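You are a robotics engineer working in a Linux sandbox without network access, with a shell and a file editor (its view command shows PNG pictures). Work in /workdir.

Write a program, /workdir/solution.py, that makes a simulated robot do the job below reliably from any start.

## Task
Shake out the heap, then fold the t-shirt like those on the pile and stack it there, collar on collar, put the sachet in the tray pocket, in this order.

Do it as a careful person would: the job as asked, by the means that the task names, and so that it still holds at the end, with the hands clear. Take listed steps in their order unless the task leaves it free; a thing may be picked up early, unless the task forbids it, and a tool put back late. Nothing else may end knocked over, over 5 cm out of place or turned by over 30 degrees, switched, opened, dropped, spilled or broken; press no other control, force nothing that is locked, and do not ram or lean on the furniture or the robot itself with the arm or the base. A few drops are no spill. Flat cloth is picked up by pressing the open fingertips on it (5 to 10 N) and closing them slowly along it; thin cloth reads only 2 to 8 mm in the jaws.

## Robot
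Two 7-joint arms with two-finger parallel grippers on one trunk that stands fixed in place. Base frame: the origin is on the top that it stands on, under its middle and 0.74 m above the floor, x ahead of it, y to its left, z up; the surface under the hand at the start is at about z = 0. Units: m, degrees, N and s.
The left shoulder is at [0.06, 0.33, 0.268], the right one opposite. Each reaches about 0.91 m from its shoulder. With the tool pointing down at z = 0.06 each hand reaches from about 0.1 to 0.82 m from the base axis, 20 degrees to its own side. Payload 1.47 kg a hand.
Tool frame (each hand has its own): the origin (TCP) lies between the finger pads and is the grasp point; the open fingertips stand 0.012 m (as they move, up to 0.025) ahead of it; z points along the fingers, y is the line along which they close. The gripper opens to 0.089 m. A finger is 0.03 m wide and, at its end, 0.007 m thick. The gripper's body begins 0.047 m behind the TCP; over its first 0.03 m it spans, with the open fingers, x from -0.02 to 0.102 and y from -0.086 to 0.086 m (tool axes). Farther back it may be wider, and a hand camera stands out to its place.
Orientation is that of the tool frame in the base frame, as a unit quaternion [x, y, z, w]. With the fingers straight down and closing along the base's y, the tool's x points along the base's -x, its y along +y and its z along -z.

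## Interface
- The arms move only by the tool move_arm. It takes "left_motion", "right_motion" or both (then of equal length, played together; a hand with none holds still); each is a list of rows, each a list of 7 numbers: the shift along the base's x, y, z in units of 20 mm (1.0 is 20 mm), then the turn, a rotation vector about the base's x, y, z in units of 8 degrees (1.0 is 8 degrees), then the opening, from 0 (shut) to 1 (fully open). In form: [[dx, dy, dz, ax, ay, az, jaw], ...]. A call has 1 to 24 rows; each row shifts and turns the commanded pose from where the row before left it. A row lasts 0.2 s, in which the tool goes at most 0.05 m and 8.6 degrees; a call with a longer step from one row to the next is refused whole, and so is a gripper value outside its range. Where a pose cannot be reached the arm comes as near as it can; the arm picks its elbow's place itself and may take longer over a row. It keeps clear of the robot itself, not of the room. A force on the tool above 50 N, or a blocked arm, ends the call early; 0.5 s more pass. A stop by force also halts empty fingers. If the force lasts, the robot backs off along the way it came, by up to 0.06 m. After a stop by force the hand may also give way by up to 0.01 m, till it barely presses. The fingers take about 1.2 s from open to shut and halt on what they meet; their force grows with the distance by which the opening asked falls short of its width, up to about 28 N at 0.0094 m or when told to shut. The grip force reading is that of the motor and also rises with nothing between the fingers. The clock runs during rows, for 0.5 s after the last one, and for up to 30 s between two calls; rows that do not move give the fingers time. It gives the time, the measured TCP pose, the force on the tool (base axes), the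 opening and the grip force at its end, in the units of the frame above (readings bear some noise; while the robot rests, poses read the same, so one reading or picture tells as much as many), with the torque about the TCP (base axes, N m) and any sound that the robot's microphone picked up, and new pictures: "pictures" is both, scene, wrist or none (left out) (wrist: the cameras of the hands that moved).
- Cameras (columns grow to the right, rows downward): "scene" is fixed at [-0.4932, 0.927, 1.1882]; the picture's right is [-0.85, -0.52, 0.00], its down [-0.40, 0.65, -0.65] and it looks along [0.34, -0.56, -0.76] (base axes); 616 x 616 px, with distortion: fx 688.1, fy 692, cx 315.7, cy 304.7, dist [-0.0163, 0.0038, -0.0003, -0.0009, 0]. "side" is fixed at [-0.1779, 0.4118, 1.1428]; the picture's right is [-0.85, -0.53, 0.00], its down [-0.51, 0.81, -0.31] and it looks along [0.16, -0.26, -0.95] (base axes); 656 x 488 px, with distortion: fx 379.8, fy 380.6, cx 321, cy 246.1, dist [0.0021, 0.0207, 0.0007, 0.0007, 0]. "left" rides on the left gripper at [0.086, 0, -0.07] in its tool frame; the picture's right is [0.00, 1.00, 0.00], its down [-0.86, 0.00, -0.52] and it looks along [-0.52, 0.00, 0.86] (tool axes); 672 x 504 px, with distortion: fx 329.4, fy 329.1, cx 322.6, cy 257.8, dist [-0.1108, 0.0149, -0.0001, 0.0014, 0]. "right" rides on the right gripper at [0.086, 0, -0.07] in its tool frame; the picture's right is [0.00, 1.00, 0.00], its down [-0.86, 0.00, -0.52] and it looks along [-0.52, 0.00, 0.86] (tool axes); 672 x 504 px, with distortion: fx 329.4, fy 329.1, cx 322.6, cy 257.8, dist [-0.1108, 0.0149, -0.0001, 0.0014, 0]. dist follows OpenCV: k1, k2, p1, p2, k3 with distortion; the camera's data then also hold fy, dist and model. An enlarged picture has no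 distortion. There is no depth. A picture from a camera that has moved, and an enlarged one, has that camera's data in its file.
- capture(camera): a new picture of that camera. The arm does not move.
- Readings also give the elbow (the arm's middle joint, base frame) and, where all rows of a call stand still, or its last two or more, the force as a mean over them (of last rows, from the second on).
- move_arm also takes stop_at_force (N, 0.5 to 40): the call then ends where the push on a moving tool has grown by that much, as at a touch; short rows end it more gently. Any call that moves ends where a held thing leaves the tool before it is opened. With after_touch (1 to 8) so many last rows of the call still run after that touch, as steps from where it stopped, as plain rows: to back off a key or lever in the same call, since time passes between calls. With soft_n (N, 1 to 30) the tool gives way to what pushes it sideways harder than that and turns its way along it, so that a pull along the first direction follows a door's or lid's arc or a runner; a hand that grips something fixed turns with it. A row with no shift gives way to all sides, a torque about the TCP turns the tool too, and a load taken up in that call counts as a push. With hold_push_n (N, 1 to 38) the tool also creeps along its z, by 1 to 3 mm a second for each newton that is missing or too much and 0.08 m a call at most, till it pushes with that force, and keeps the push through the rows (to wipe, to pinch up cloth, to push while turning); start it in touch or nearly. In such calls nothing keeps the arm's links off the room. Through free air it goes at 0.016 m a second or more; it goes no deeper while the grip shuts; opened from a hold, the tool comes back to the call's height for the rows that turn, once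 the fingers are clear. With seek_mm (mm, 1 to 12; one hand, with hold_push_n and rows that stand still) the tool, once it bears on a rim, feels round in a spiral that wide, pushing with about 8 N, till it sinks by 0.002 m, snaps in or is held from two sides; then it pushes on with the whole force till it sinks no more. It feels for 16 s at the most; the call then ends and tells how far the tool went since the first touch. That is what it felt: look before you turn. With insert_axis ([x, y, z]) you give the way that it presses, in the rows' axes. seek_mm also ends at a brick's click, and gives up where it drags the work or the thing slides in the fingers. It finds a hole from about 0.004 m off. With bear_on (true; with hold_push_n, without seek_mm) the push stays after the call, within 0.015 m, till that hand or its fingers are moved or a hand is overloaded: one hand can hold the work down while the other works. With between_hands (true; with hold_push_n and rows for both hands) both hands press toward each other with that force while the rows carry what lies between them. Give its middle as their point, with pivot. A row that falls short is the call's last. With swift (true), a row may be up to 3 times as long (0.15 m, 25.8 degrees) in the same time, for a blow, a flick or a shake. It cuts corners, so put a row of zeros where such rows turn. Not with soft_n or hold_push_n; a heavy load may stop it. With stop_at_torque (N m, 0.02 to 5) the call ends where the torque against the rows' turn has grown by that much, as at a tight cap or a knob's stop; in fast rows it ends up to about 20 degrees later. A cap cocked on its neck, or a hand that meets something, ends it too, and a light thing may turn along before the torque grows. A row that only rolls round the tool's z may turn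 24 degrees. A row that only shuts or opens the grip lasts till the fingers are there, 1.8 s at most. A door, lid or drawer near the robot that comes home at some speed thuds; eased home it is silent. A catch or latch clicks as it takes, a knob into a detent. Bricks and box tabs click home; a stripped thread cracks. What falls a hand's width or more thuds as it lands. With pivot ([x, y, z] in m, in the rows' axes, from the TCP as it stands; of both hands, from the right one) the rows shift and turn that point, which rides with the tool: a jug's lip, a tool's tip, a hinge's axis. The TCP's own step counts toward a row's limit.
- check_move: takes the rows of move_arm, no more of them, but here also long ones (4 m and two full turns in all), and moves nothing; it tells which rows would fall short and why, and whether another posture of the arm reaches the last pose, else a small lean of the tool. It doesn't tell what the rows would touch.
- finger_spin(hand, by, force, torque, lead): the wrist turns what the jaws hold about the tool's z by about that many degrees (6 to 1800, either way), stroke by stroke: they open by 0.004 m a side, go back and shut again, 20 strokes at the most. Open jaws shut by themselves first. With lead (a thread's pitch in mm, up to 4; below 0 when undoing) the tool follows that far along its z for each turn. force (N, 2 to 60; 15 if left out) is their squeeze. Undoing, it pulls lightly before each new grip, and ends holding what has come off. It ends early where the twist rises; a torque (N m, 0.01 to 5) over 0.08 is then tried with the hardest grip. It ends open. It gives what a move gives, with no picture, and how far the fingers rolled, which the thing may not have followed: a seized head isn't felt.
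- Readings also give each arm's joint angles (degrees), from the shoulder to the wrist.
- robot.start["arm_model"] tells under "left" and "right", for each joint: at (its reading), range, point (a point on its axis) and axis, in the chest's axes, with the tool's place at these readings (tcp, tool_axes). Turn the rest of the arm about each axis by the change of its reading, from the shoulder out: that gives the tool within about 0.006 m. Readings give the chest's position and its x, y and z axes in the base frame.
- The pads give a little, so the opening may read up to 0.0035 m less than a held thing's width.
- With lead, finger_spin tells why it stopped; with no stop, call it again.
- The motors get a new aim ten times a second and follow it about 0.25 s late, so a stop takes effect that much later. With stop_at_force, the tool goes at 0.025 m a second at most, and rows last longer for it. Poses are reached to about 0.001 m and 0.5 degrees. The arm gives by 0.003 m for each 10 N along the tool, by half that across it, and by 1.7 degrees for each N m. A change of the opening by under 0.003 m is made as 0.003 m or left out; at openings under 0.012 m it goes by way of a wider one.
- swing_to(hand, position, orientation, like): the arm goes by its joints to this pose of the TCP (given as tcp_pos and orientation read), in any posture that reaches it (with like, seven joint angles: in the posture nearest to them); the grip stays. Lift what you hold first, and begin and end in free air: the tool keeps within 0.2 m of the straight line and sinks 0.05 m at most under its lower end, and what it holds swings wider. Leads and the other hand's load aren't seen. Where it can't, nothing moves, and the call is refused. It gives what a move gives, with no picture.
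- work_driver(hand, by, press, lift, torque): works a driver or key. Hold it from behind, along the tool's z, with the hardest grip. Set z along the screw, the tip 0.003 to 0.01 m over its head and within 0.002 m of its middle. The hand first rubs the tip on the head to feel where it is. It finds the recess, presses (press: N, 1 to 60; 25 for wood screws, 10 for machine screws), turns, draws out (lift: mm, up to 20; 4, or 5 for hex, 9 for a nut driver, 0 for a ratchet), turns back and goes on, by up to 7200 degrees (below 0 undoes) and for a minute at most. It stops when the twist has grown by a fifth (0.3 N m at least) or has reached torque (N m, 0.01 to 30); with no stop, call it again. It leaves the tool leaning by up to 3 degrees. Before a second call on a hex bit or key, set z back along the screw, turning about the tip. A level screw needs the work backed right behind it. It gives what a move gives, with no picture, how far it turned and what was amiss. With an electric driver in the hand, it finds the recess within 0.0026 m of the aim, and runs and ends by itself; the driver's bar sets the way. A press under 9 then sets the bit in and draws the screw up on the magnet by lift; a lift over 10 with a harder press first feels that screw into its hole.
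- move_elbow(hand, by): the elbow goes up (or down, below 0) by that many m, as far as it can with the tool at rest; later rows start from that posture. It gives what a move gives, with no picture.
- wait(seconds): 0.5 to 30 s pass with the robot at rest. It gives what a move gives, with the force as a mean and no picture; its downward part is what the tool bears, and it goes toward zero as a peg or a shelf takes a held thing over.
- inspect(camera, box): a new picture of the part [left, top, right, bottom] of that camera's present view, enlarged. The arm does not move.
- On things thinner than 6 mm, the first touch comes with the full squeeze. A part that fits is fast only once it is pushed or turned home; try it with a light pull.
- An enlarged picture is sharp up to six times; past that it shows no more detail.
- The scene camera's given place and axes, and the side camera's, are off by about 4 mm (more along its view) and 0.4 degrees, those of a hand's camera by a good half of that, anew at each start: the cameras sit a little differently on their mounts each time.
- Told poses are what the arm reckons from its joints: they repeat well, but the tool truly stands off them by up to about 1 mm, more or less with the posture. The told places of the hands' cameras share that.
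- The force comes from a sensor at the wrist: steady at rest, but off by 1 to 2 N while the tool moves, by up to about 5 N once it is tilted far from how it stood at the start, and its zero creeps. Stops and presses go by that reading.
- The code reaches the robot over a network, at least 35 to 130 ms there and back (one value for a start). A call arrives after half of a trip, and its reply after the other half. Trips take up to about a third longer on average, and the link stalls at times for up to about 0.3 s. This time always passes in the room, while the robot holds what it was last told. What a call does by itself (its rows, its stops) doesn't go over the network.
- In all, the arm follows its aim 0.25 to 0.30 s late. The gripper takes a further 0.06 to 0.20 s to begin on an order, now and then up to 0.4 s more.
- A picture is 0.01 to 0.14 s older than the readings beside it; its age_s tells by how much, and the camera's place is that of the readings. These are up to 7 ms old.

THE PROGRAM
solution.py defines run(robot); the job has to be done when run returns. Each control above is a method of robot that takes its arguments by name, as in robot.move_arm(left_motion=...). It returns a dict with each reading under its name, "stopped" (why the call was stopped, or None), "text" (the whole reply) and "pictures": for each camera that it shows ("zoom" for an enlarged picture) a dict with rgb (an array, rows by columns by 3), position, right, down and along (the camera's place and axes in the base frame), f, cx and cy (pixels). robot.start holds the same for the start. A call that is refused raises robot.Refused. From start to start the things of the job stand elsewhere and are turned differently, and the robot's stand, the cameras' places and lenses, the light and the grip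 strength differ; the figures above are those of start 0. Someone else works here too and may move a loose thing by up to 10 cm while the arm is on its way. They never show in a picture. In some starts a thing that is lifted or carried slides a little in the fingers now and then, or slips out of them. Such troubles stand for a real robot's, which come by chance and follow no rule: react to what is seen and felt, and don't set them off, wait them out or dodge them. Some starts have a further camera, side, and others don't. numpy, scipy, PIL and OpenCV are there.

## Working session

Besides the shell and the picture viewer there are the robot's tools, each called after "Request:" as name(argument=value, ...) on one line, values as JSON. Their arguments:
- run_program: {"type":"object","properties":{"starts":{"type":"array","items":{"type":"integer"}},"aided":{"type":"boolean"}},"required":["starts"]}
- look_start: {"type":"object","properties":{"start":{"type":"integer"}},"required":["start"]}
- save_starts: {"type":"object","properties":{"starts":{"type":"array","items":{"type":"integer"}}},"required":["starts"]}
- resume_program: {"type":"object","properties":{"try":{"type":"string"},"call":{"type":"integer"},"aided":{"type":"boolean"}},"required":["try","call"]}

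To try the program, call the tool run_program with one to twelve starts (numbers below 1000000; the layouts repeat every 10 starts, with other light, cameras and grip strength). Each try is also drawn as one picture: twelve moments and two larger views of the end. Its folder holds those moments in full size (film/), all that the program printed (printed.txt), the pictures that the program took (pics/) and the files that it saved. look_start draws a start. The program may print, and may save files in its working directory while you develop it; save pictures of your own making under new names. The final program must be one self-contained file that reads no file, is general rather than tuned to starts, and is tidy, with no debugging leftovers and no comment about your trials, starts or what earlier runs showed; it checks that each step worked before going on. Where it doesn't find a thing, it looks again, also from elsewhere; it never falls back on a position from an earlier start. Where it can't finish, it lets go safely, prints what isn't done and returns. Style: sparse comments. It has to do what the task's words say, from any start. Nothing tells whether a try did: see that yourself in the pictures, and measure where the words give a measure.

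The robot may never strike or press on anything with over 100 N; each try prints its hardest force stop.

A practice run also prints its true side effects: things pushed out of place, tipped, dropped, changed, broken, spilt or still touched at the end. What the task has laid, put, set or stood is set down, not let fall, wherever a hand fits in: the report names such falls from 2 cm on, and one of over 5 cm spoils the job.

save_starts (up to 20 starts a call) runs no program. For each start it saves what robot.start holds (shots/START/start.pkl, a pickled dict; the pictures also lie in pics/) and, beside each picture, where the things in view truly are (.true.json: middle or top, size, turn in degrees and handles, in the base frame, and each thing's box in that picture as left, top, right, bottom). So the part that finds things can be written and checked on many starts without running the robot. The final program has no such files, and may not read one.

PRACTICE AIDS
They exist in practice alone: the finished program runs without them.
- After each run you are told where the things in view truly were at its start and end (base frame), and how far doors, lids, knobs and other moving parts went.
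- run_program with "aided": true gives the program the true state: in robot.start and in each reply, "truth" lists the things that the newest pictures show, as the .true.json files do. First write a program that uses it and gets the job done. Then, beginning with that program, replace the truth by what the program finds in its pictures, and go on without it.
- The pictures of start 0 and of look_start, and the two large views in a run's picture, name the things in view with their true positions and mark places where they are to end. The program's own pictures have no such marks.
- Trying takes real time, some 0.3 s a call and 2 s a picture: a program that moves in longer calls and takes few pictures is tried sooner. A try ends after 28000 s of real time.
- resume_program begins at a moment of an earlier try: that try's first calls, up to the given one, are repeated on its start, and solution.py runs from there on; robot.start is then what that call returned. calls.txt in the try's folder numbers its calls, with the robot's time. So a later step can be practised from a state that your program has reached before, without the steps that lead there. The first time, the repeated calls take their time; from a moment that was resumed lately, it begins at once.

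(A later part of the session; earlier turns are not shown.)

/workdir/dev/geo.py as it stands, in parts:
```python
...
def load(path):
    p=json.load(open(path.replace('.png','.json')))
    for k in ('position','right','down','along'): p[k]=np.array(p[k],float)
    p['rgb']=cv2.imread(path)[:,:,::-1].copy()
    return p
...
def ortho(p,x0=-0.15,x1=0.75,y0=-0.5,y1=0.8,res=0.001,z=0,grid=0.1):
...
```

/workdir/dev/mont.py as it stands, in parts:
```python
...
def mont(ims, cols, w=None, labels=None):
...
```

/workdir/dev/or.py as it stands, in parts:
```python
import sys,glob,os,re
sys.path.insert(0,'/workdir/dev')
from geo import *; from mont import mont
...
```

View /workdir/view/a.jpg

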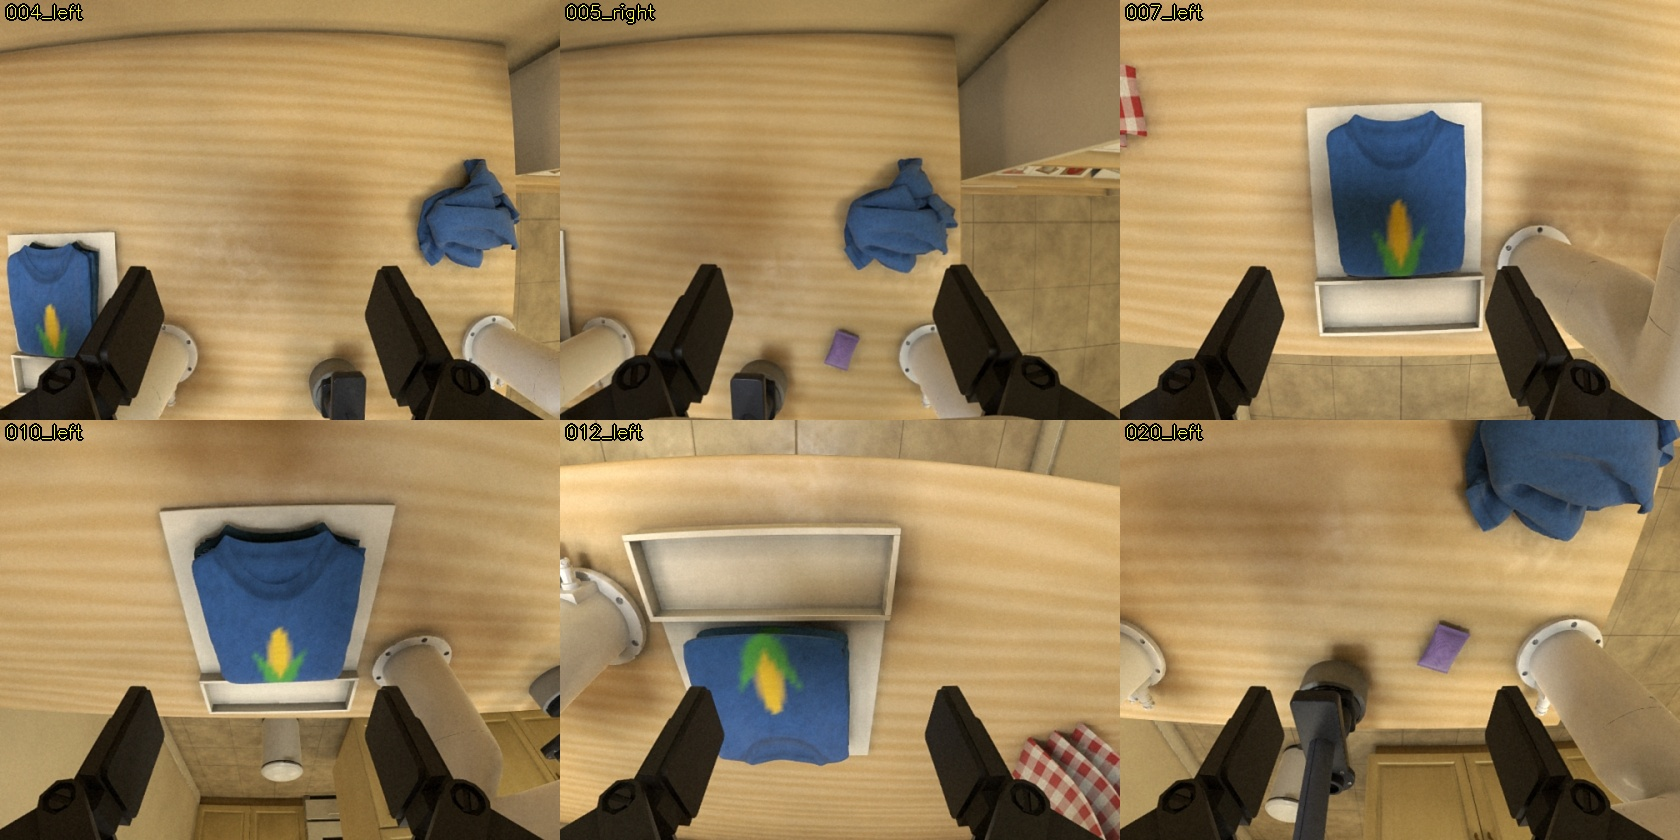

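```bash
cd /workdir; ls runs/004_start4/pics/*.png runs/006_start4/pics/*.png runs/008_start4/pics/*.png runs/011_start4/pics/*.png | sed 's/runs\///; s/_start4\/pics//' | tr '\n' ' '; cat > /tmp/v.py <<'E'
import sys,glob
sys.path.insert(0,'/workdir/dev')
from geo import *; from mont import mont
fs=sys.argv[2:]
box=[float(x) for x in sys.argv[1].split(',')]
cv2.imwrite('/workdir/view/a.jpg',mont([ortho(load(f),*box,grid=0.1) for f in fs],min(3,len(fs)),labels=[f.replace('runs/','').replace('pics/','')[:-4] for f in fs]))
E
python /tmp/v.py 0.1,0.72,-0.35,0.35,0.0012,0.003 runs/004_start4/pics/013_left.png runs/004_start4/pics/013_right.png $(ls runs/006_start4/pics/*_left.png | tail -1) $(ls runs/008_start4/pics/*_left.png | tail -1) runs/011_start4/pics/074_left.png runs/011_start4/pics/074_right.png
```

```text
004/000_left.png 004/000_right.png 004/000_scene.png 004/000_side.png 004/005_left.png 004/005_right.png 004/007_left.png 004/007_right.png 004/007_scene.png 004/008_scene.png 004/009_side.png 004/010_left.png 004/010_right.png 004/010_scene.png 004/011_side.png 004/012_scene.png 004/013_left.png 004/013_right.png 004/013_scene.png 004/014_side.png 006/026_left.png 006/026_right.png 006/026_scene.png 006/027_left.png 006/027_right.png 006/030_left.png 006/030_right.png 006/032_left.png 006/032_right.png 006/034_left.png 006/034_right.png 006/035_left.png 006/035_right.png 006/038_left.png 006/038_right.png 006/041_left.png 006/041_right.png 008/035_left.png 008/035_right.png 008/042_left.png 008/042_right.png 008/043_left.png 008/043_right.png 008/045_left.png 008/045_right.png 008/045_scene.png 008/047_left.png 008/047_right.png 008/049_left.png 008/049_right.png 008/053_left.png 008/053_right.png 008/055_left.png 008/055_right.png 008/056_left.png 008/056_right.png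 008/056_scene.png 008/058_left.png 008/058_right.png 008/060_left.png 008/060_right.png 011/063_left.png 011/063_right.png 011/068_left.png 011/068_right.png 011/069_left.png 011/069_right.png 011/070_left.png 011/070_right.png 011/070_scene.png 011/071_left.png 011/071_right.png 011/071_scene.png 011/073_left.png 011/073_right.png 011/074_left.png 011/074_right.png 
```

View /workdir/view/a.jpg

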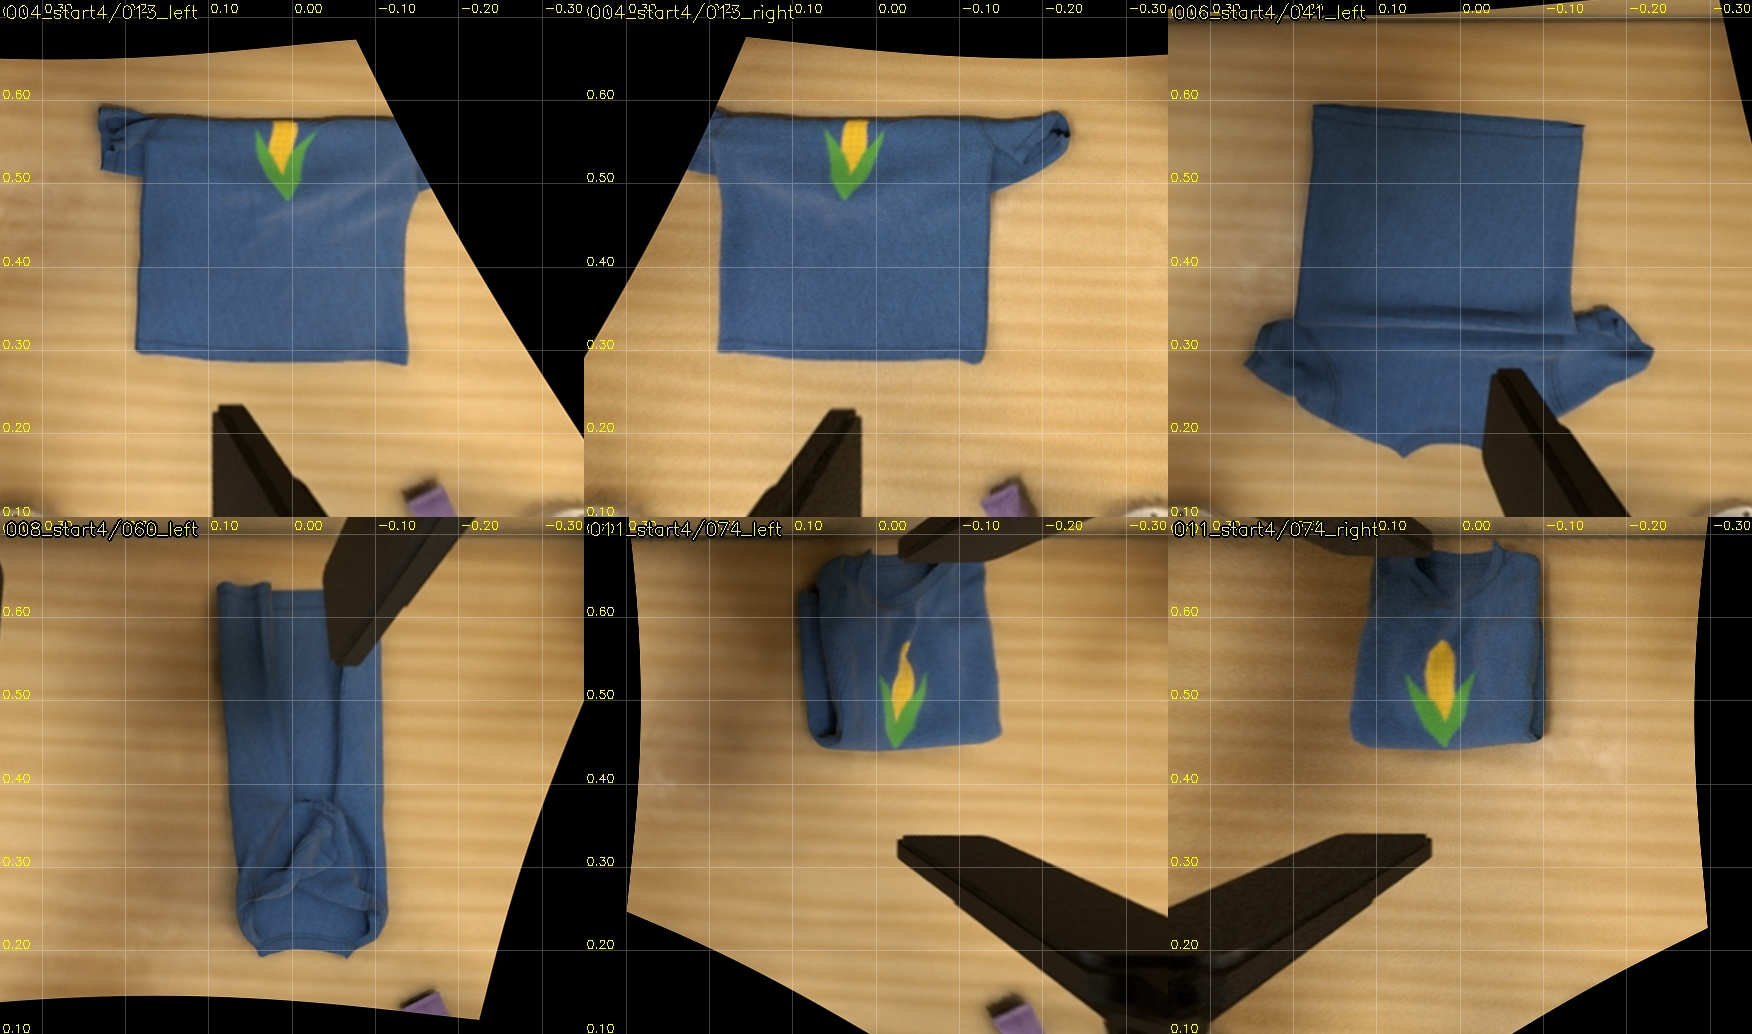

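```bash
cd /workdir; cat > /tmp/v2.py <<'E'
import sys,glob
sys.path.insert(0,'/workdir/dev')
from geo import *; from mont import mont
ims=[];L=[]
for k in range(20,30):
    f=[f for f in sorted(glob.glob(f'runs/016_start{k}/pics/*right.png')) if '000_' not in f][0]
    ims.append(ortho(load(f),0.16,0.52,-0.44,-0.02,0.001,0.005,grid=0.1)); L.append(k)
ims.append(ortho(load('runs/006_start4/pics/032_left.png'),0.14,0.68,-0.315,0.315,0.0015,0.004,grid=0.1)); L.append('flat')
ims.append(ortho(load('runs/006_start4/pics/032_right.png'),0.14,0.68,-0.315,0.315,0.0015,0.004,grid=0.1)); L.append('flat')
cv2.imwrite('/workdir/view/a.jpg',mont(ims,4,labels=L))
E
python /tmp/v2.py
```

```text
(no output)
```

View /workdir/view/a.jpg

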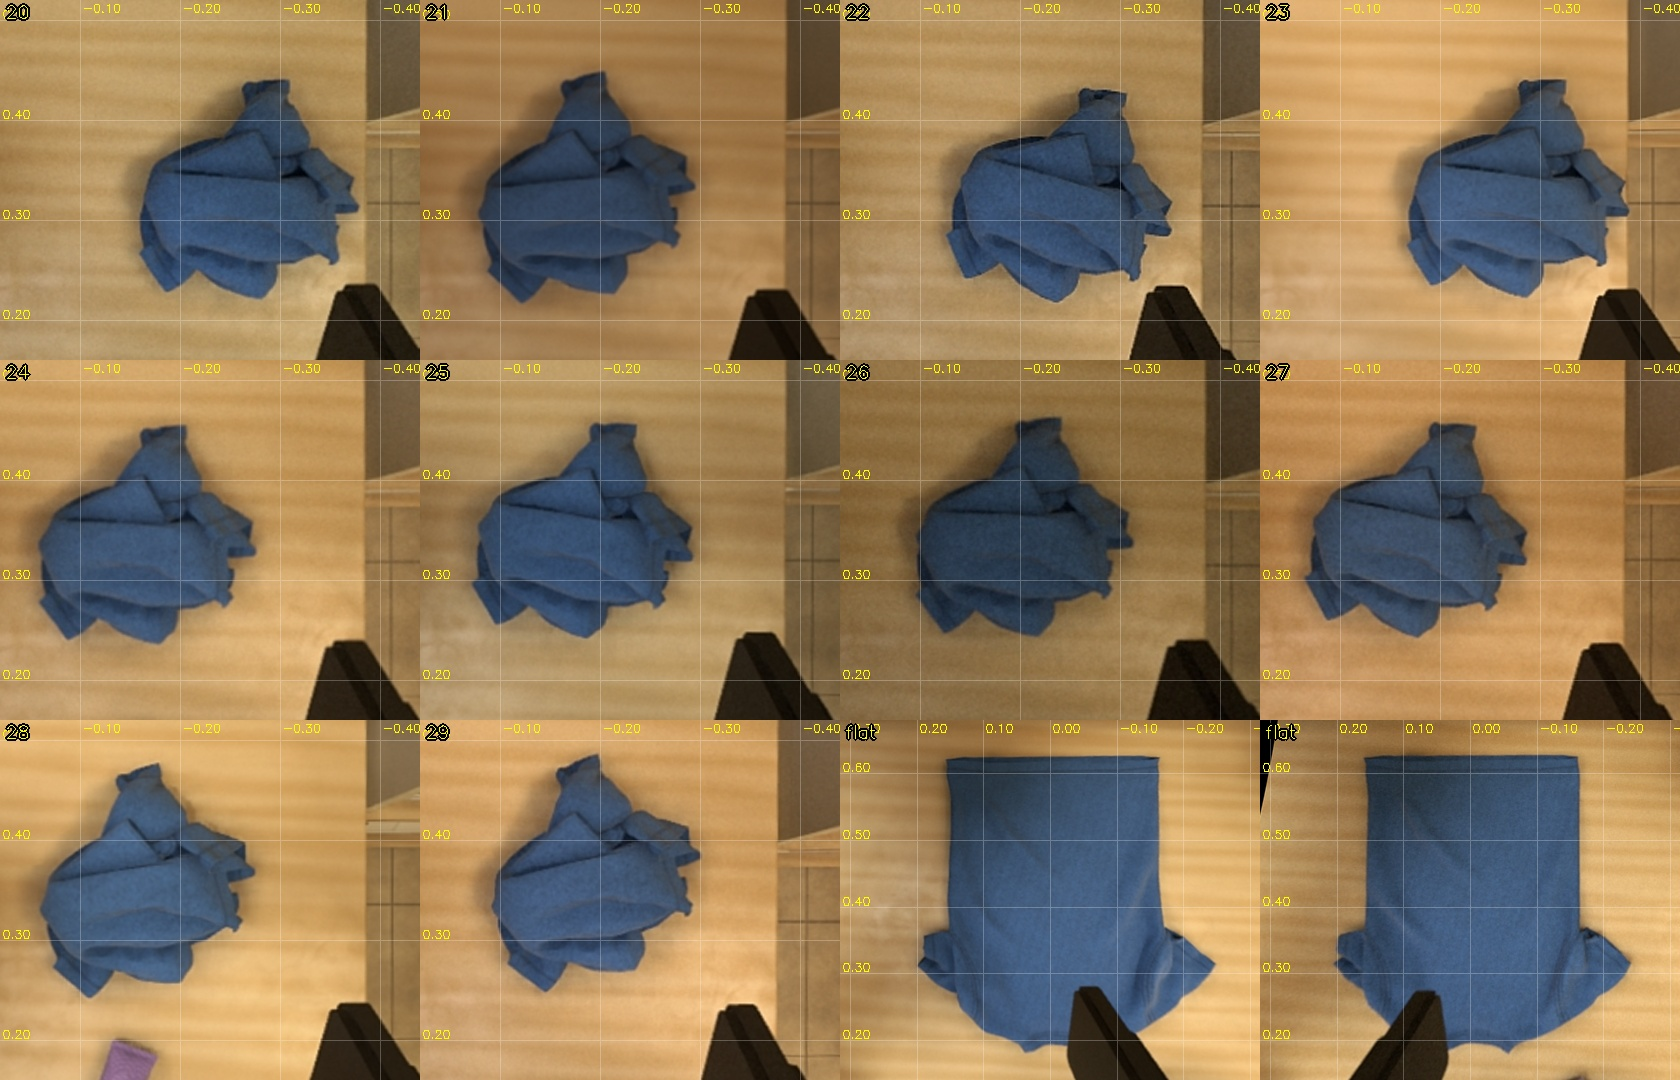

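```bash
mkdir -p /workdir/dev/parts; cd /workdir; cat > dev/parts/a_vision.py <<'E'
"""Shake out a t-shirt, fold it like those on the pile, stack it there, and put the sachet in the tray pocket."""
from itertools import combinations
from types import SimpleNamespace

import cv2
import numpy as np
from scipy import ndimage
from scipy.spatial.transform import Rotation as Rot

SIDE = {'left': 1, 'right': -1}
OPEN = 0.089
TIP = 0.0245


class Failed(Exception):
    """A step did not work."""


def unit(degrees):
    return np.array([np.cos(np.radians(degrees)), np.sin(np.radians(degrees))])


def heading(vector):
    return float(np.degrees(np.arctan2(vector[1], vector[0])))


def wrap(degrees, about=0.0, period=360.0):
    return about + (degrees - about + period / 2) % period - period / 2


class Frame:
    """Axes on the table: a runs along the heading, b to its left."""

    def __init__(self, origin, turn=0.0):
        self.origin, self.turn = np.array(origin, float), turn
        self.axes = np.array([unit(turn), unit(turn + 90)])

    def __call__(self, a, b=0.0):
        return self.origin + np.stack(np.broadcast_arrays(a, b), -1) @ self.axes

    def local(self, xy):
        return (np.asarray(xy) - self.origin) @ self.axes.T


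# ---------------------------------------------------------------- pictures

def project(pic, points):
    d = points - np.array(pic['position'])
    depth = np.maximum(d @ pic['along'], 1e-3)
    x, y = d @ pic['right'] / depth, d @ pic['down'] / depth
    k1, k2, p1, p2, k3 = pic.get('dist', [0] * 5)
    r2 = np.minimum(x * x + y * y, 3)
    gain = 1 + k1 * r2 + k2 * r2 ** 2 + k3 * r2 ** 3
    u = x * gain + 2 * p1 * x * y + p2 * (r2 + 2 * x * x)
    v = y * gain + 2 * p2 * x * y + p1 * (r2 + 2 * y * y)
    return pic['f'] * u + pic['cx'], pic.get('fy', pic['f']) * v + pic['cy']


def unhidden(pic, u, v):
    """Which pixels of a hand's camera lie in the picture and clear of the fingers."""
    rows, columns = pic['rgb'].shape[:2]
    x, y = abs(u - pic['cx']) / pic['f'], (v - pic['cy']) / pic['f']
    inside = (u > 1) & (u < columns - 2) & (v > 1) & (v < rows - 2)
    if pic.get('holding'):
        return inside & (y < -0.03)
    return inside & (y < 0.62) & ~((y > 0.12) & (x > 0.27) & (x < 0.5 + 0.9 * (y - 0.12)))


def blue(r, g, b):
    return (g + b - 2 * r) / (g + b + 2 * r + 20)


def motif(r, g, b):
    return np.maximum(0.8 * g - np.maximum(r, b), np.minimum(0.24 * r - b, g - 0.5 * r)) / (g + 20)


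def cloth(r, g, b):
    return np.maximum(blue(r, g, b) - 0.02, motif(r, g, b))


def purple(r, g, b):
    return (np.minimum(r, b) - g) / (g + 20)


def pale(r, g, b):
    return (b - r) / (b + r + 20)


def bright(r, g, b):
    return np.log(r + g + b + 20)


class Plan:
    """Pictures laid onto a level plane at height z, on a grid in the given frame."""

    def __init__(self, pics, frame, a, b, z, step=0.001):
        self.frame, self.step = frame, step
        self.a, self.b = np.arange(*a, step), np.arange(*b, step)
        self.xy = frame(self.a[:, None], self.b[None, :])
        points = np.dstack([self.xy, np.full(self.xy.shape[:2], z)])
        self.views = []
        for pic in pics:
            u, v = project(pic, points)
            image = cv2.GaussianBlur(np.asarray(pic['rgb'], np.float32), (0, 0), 0.7)
            rgb = cv2.remap(image, u.astype(np.float32), v.astype(np.float32), cv2.INTER_LINEAR)
            self.views.append((np.moveaxis(rgb, -1, 0), unhidden(pic, u, v)))
        self.seen = np.any([seen for _, seen in self.views], axis=0)

    def layers(self, colour):
        return [np.where(seen, colour(*rgb), np.nan) for rgb, seen in self.views]

    def score(self, colour):
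        """The least over the views, so that what stands above the plane is not smeared."""
        return np.fmin.reduce(self.layers(colour))

    def area(self, mask):
        return mask.sum() * self.step ** 2

    def blob(self, mask, core, least):
        """The patch of the mask that holds most of the core, without holes."""
        labels, count = ndimage.label(ndimage.binary_opening(mask, iterations=2))
        sizes = ndimage.sum(core, labels, range(1, count + 1)) * self.step ** 2
        if count == 0 or sizes.max() < least:
            return None
        patch = ndimage.binary_closing(labels == 1 + sizes.argmax(), iterations=3)
        return ndimage.binary_fill_holes(patch)

    def garment(self, where=True):
        mask = (self.score(cloth) > 0) & where
        mask = ndimage.binary_closing(mask, iterations=3)
        return self.blob(mask, self.score(blue) > 0.15, 0.006)

    def at(self, mask, xy):
        index = (self.frame.local(xy) - [self.a[0], self.b[0]]) / self.step
        return ndimage.map_coordinates(mask.astype(np.float32), np.moveaxis(index, -1, 0), order=1)

    def opened(self, mask, radius):
        core = ndimage.distance_transform_edt(mask) * self.step > radius
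        return ndimage.distance_transform_edt(~core) * self.step <= radius if core.any() else core


def limits(points, axis, step=0.004):
    """Per slice along the axis: its place, and the least and greatest of the other coordinate."""
    slices = np.floor(points[:, axis] / step).astype(int)
    index = np.unique(slices)
    other = points[:, 1 - axis]
    low, high = (np.array(f(other, slices - index[0] + 1, index - index[0] + 1)) for f in (ndimage.minimum, ndimage.maximum))
    return (index + 0.5) * step, low, high


def square_up(points, turn, first, last):
    """The frame on the middle line of a shape whose sides run along the turn, judged between two shares of its length."""
    frame = Frame(points.mean(0), turn)
    for _ in range(3):
        a, low, high = limits(frame.local(points), 0)
        use = slice(int(first * len(a)), int(last * len(a)))
        slope, offset = np.polyfit(a[use], (low + high)[use] / 2, 1)
        frame = Frame(frame(0, offset), frame.turn + np.degrees(np.arctan(slope)))
    return frame


def box_turn(points, near):
    turn = cv2.minAreaRect((points * 1000).astype(np.float32))[2]
    return wrap(turn, near, 90)


def level(pics, frame, half, heights):
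    """The height at which two views of a patch agree best."""
    def match(z):
        plan = Plan(pics, frame, (-half[0], half[0]), (-half[1], half[1]), z, 0.002)
        first, second = (np.array([bright(*rgb), blue(*rgb) * 3]) for rgb, _ in plan.views)
        first, second = (x - ndimage.gaussian_filter(x, (0, 4, 4)) for x in (first, second))
        both = plan.views[0][1] & plan.views[1][1]
        return (first * second)[:, both].sum() / np.sqrt((first[:, both] ** 2).sum() * (second[:, both] ** 2).sum() + 1e-9)
    return float(max(heights, key=match))


def find_wall(pics):
    plan = Plan(pics, Frame((0, 0)), (0.55, 0.8), (-0.2, 0.3), 0, 0.002)
    profile = np.median(np.nan_to_num(plan.score(bright)), axis=1)
    dip = np.minimum(profile[:-16], profile[16:]) - profile[8:-8]
    return plan.a[8 + dip.argmax()] if dip.max() > 0.12 else np.inf


def find_folded(pics, near, z, turn):
    """Middle, axis and size of the folded garment near a place; the axis is the one nearest to the turn."""
    plan = Plan(pics, Frame(near), (-0.26, 0.26), (-0.26, 0.26), z)
    mask = plan.garment()
    if mask is None:
        return None
    points = plan.xy[mask]
    frame = square_up(points, box_turn(points, turn), 0.15, 0.75)
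    local = frame.local(points)
    a, low, high = limits(local, 0)
    b, back, front = limits(local, 1)
    sides = slice(int(0.15 * len(a)), int(0.75 * len(a)))
    width = np.median((high - low)[sides])
    rear, tips = np.median(back[abs(b) < 0.35 * width]), front.max()
    printed = frame.local(plan.xy[mask & (plan.score(motif) > 0)])
    return SimpleNamespace(
        frame=Frame(frame((rear + tips) / 2), frame.turn), width=width, length=tips - rear, z=z,
        fill=plan.area(mask) / (width * (tips - rear)),
        out=max(high.max() - width / 2, -low.min() - width / 2, rear - back.min()),
        motif=printed.mean(0) - [(rear + tips) / 2, 0] if len(printed) > 300 else None, plan=plan, mask=mask)


def find_tabs(plan, mask):
    """The ends that stick out of a crumpled garment, each as a place to grip and its outward direction."""
    body = plan.opened(mask, 0.04)
    reach = ndimage.distance_transform_edt(~body) * plan.step
    labels, count = ndimage.label(mask & (reach > 0.004))
    slope = np.dstack(np.gradient(reach)) @ plan.frame.axes
    tabs = []
    for k in range(1, count + 1):
        part = labels == k
        if plan.area(part) < 0.00025:
            continue
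        part &= reach > reach[part].max() - 0.03
        out = heading(slope[part].mean(0))
        frame = Frame(plan.xy[part].mean(0), out)
        tip = np.percentile(frame.local(plan.xy[part])[:, 0], 90)
        tabs.append(SimpleNamespace(at=frame(tip - 0.013), out=out, size=plan.area(part)))
    return tabs


def find_corners(plan, mask):
    outline = max(cv2.findContours(mask.astype(np.uint8), cv2.RETR_EXTERNAL, cv2.CHAIN_APPROX_NONE)[0], key=len)[:, 0]
    radius = int(0.03 / plan.step)
    disc = cv2.getStructuringElement(cv2.MORPH_ELLIPSE, (2 * radius + 1,) * 2).astype(np.float32)
    cover = cv2.filter2D(mask.astype(np.float32), -1, disc / disc.sum())[outline[:, 1], outline[:, 0]]
    sharpest = (cover == ndimage.minimum_filter1d(cover, 2 * radius, mode='wrap')) & (cover < 0.41)
    return plan.xy[outline[sharpest, 1], outline[sharpest, 0]]


def find_hem(plan, mask, width):
    """A straight edge as wide as the body with square sides behind it: its frame (a points out of the cloth) and length."""
    best = None
    for p, q in combinations(find_corners(plan, mask), 2):
        span = np.linalg.norm(p - q)
        if not 0.85 * width < span < 1.12 * width:
            continue
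        for turn in (90, -90):
            frame = Frame((p + q) / 2, heading(p - q) + turn)
            a, b = np.meshgrid(np.arange(-0.16, 0.04, 0.004), np.arange(-span / 2 - 0.04, span / 2 + 0.04, 0.004))
            filled = plan.at(mask, frame(a, b))
            depth = np.minimum(-a, span / 2 - abs(b))
            score = filled[(depth > 0) & (depth < 0.04)].mean() - filled[depth < 0].mean()
            if score > 0.6 and (best is None or score > best.score):
                best = SimpleNamespace(frame=frame, span=span, score=score)
    return best
E
cat > dev/tp.py <<'E'
import sys,glob,json
sys.path.insert(0,'/workdir/dev')
from geo import load; from mont import mont
exec(open('/workdir/dev/parts/a_vision.py').read())
def draw(plan,mask=None,pts=(),lines=(),k=None):
    rgb=np.nanmean([np.where(s,r,np.nan) for r,s in plan.views],0) if k is None else plan.views[k][0]
    im=np.ascontiguousarray(np.nan_to_num(np.moveaxis(rgb,0,-1))[:,:,::-1].clip(0,255).astype(np.uint8))
    if mask is not None: cv2.drawContours(im,cv2.findContours(mask.astype(np.uint8),cv2.RETR_EXTERNAL,cv2.CHAIN_APPROX_NONE)[0],-1,(0,255,255),1)
    px=lambda p: tuple(int(round(x)) for x in ((plan.frame.local(p)-[plan.a[0],plan.b[0]])/plan.step)[::-1])
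    for p in pts: cv2.circle(im,px(p),3,(0,0,255),-1)
    for p,q in lines: cv2.line(im,px(p),px(q),(0,255,0),1)
    return np.ascontiguousarray(im[::-1,::-1])
def pics(k): return [load(f) for f in sorted(glob.glob(f'/workdir/runs/016_start{k}/pics/*.png')) if '000_' not in f]
E
cat > /tmp/t.py <<'E'
import warnings; warnings.simplefilter('ignore')
exec(open('/workdir/dev/tp.py').read())
ims=[]
for k in range(20,30):
    P=pics(k)
    plan=Plan(P[:2],Frame((0,0)),(0.16,0.52),(-0.44,-0.02),0.006)
    m=plan.garment(); T=find_tabs(plan,m)
    print(k,'wall',round(find_wall(P[:2]),3),[(t.at.round(3).tolist(),round(t.out),round(t.size*1e4,1)) for t in T], find_hem(plan,m,0.31))
    ims.append(draw(plan,m,[t.at for t in T],[(t.at-0.0225*unit(t.out),t.at+0.0225*unit(t.out)) for t in T],k=1))
for fs in (['runs/004_start4/pics/013_left.png','runs/004_start4/pics/013_right.png'],['runs/006_start4/pics/032_left.png','runs/006_start4/pics/032_right.png']):
    plan=Plan([load(f) for f in fs],Frame((0,0)),(0.14,0.68),(-0.315,0.315),0.004,0.0015)
    m=plan.garment(); h=find_hem(plan,m,0.31); print(h.frame.origin,h.frame.turn,h.span,h.score)
    ims.append(draw(plan,m,find_corners(plan,m),[(h.frame(0,-h.span/2),h.frame(0,h.span/2))]))
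cv2.imwrite('/workdir/view/a.jpg',mont(ims,4))
E
time python /tmp/t.py
```

```text
20 wall 0.698 [([0.251, -0.187], 159, np.float64(4.6)), ([0.422, -0.287], 2, np.float64(11.7))] None
21 wall 0.7 [([0.24, -0.117], 161, np.float64(5.2)), ([0.344, -0.271], -84, np.float64(4.2)), ([0.426, -0.185], 12, np.float64(8.5))] None
22 wall 0.696 [([0.261, -0.152], 152, np.float64(4.9)), ([0.259, -0.329], -128, np.float64(4.3)), ([0.305, -0.333], -104, np.float64(3.1)), ([0.411, -0.28], -9, np.float64(10.5))] None
23 wall 0.698 [([0.261, -0.194], 157, np.float64(4.6)), ([0.406, -0.312], -12, np.float64(6.8))] None
24 wall 0.7 [([0.262, -0.088], 155, np.float64(4.6)), ([0.343, -0.254], -92, np.float64(4.4)), ([0.434, -0.183], 0, np.float64(10.7))] None
25 wall 0.7 [([0.274, -0.102], 156, np.float64(4.1)), ([0.339, -0.274], -99, np.float64(4.6)), ([0.438, -0.213], -6, np.float64(11.5))] None
26 wall 0.696 [([0.268, -0.127], 161, np.float64(4.3)), ([0.35, -0.292], -92, np.float64(3.8)), ([0.441, -0.219], 2, np.float64(11.5))] None
27 wall 0.7 [([0.281, -0.094], 152, np.float64(3.8)), ([0.334, -0.267], -99, np.float64(4.3)), ([0.437, -0.21], -9, np.float64(8.6))] None
28 wall 0.744 [([0.263, -0.107], 173, np.float64(5.6)), ([0.378, -0.251], -81, np.float64(4.8)), ([0.453, -0.162], 13, np.float64(10.9))] None
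29 wall 0.696 [([0.269, -0.142], 175, np.float64(4.7)), ([0.393, -0.276], -75, np.float64(4.1)), ([0.459, -0.185], 19, np.float64(10.3))] None
[0.29525 0.03225] -183.07146211707038 0.30794236473729975 0.8944867
[ 0.62    -0.00075] 1.1178245823861204 0.30755853101483005 0.90215456
real	0m1.728s
user	0m1.655s
sys	0m0.160s
```

View /workdir/view/a.jpg

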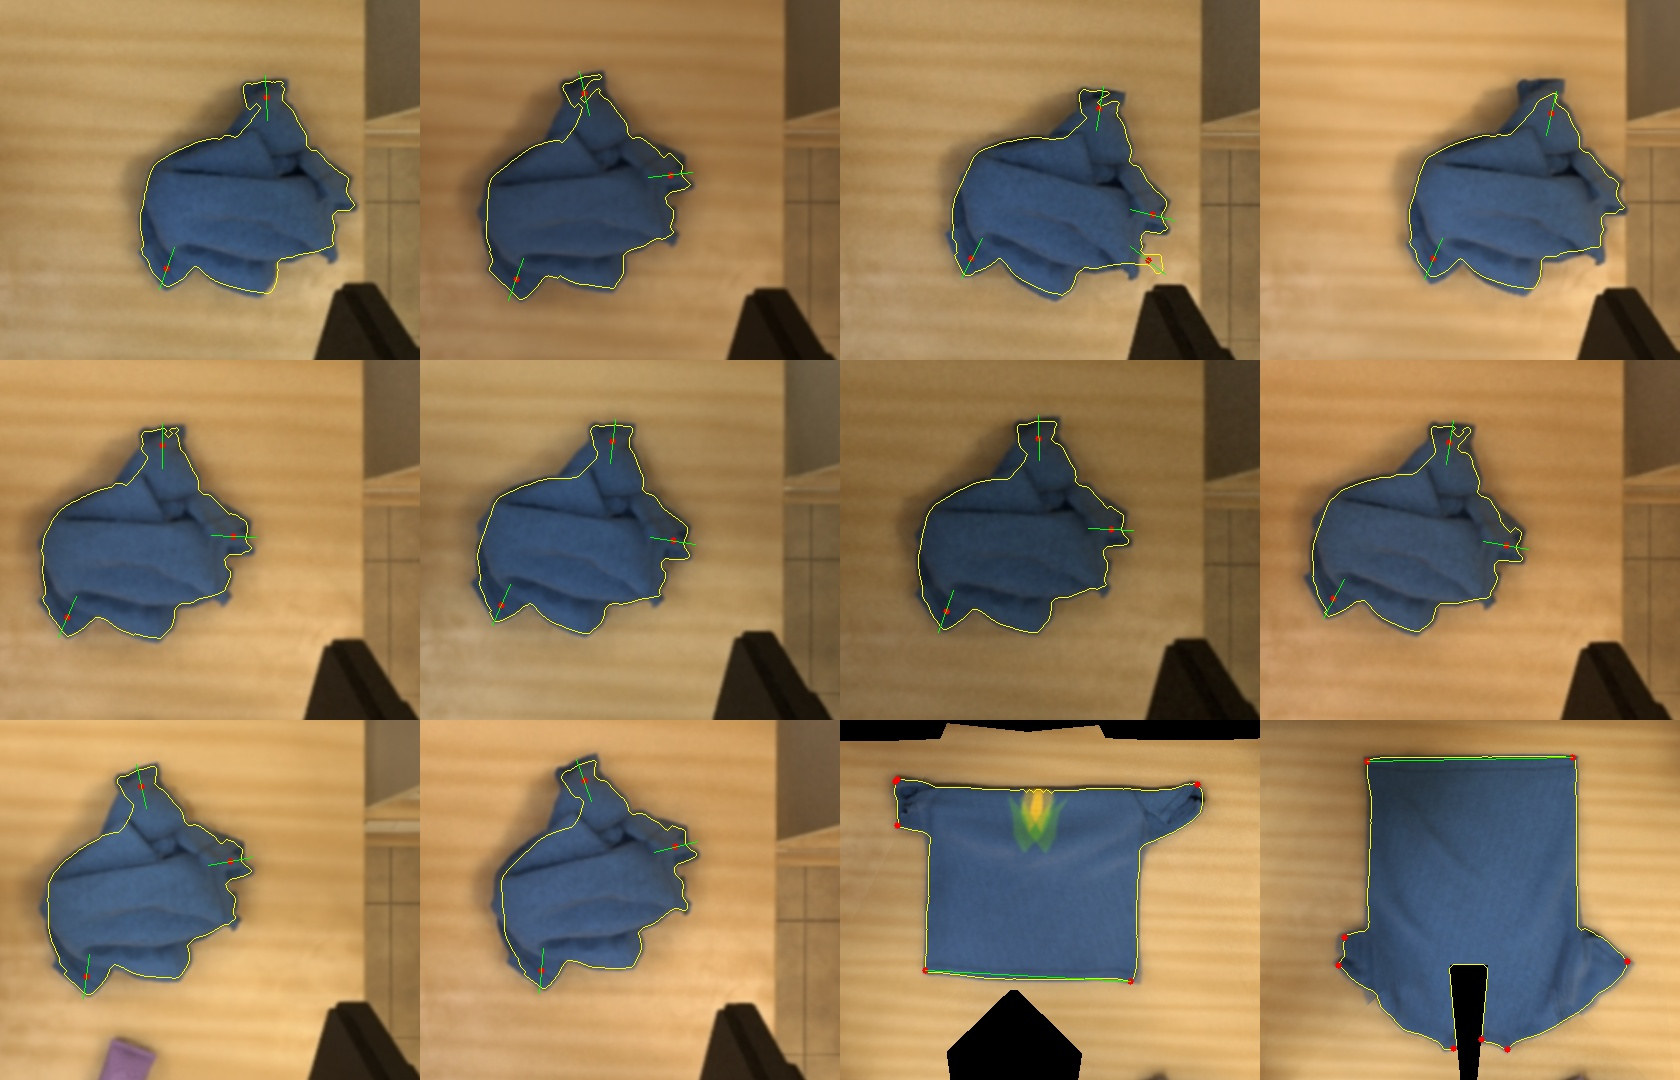

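```bash
cd /workdir; cat > /tmp/t.py <<'E'
import warnings; warnings.simplefilter('ignore')
exec(open('/workdir/dev/tp.py').read())
ims=[]
for k in (21,22,23,26):
    P=pics(k)
    for j in (0,1):
        plan=Plan(P[j:j+1],Frame((0,0)),(0.16,0.52),(-0.44,-0.02),0.006)
        s=np.nan_to_num(plan.score(blue),nan=-0.4)
        ims.append(cv2.applyColorMap(np.clip((s+0.4)/0.8*255,0,255).astype(np.uint8)[::-1,::-1],cv2.COLORMAP_JET))
        if j==1:
            rgb=plan.views[0][0]
            for lo,hi in ((-0.35,-0.25),(-0.25,-0.15),(-0.15,-0.1),(-0.1,-0.05),(-0.05,0),(0,0.05),(0.05,0.15),(0.15,0.5)):
                m=(s>lo)&(s<=hi); print(k,lo,hi,m.sum(),np.percentile(rgb[0][m],[5,50,95]).round() if m.any() else '')
cv2.imwrite('/workdir/view/a.jpg',mont(ims,4))
E
time python /tmp/t.py
```

```text
21 -0.35 -0.25 14013 [128. 153. 161.]
21 -0.25 -0.15 89560 [ 88. 159. 173.]
21 -0.15 -0.1 1002 [ 69.  93. 123.]
21 -0.1 -0.05 713 [ 55.  75. 103.]
21 -0.05 0 667 [46. 62. 87.]
21 0 0.05 957 [41. 53. 74.]
21 0.05 0.15 5305 [34. 49. 61.]
21 0.15 0.5 21857 [32. 48. 55.]
22 -0.35 -0.25 28 [139. 144. 152.]
22 -0.25 -0.15 102035 [ 96. 174. 187.]
22 -0.15 -0.1 3249 [ 92. 135. 184.]
22 -0.1 -0.05 716 [ 60.  99. 138.]
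22 -0.05 0 556 [ 45.  79. 109.]
22 0 0.05 607 [43. 66. 90.]
22 0.05 0.15 3398 [37. 60. 71.]
22 0.15 0.5 23838 [35. 54. 62.]
23 -0.35 -0.25 869 [156. 174. 195.]
23 -0.25 -0.15 104304 [116. 206. 225.]
23 -0.15 -0.1 936 [ 84. 126. 179.]
23 -0.1 -0.05 607 [ 67. 100. 146.]
23 -0.05 0 555 [ 55.  84. 117.]
23 0 0.05 1141 [50. 75. 92.]
23 0.05 0.15 5411 [39. 65. 78.]
23 0.15 0.5 20197 [42. 64. 73.]
26 -0.35 -0.25 4189 [105. 133. 140.]
26 -0.25 -0.15 99778 [ 72. 137. 151.]
26 -0.15 -0.1 1058 [ 59.  84. 114.]
26 -0.1 -0.05 726 [46. 67. 93.]
26 -0.05 0 634 [38. 57. 75.]
26 0 0.05 961 [34. 48. 62.]
26 0.05 0.15 4564 [28. 44. 52.]
26 0.15 0.5 22433 [27. 41. 46.]
real	0m0.553s
user	0m0.722s
sys	0m0.040s
```

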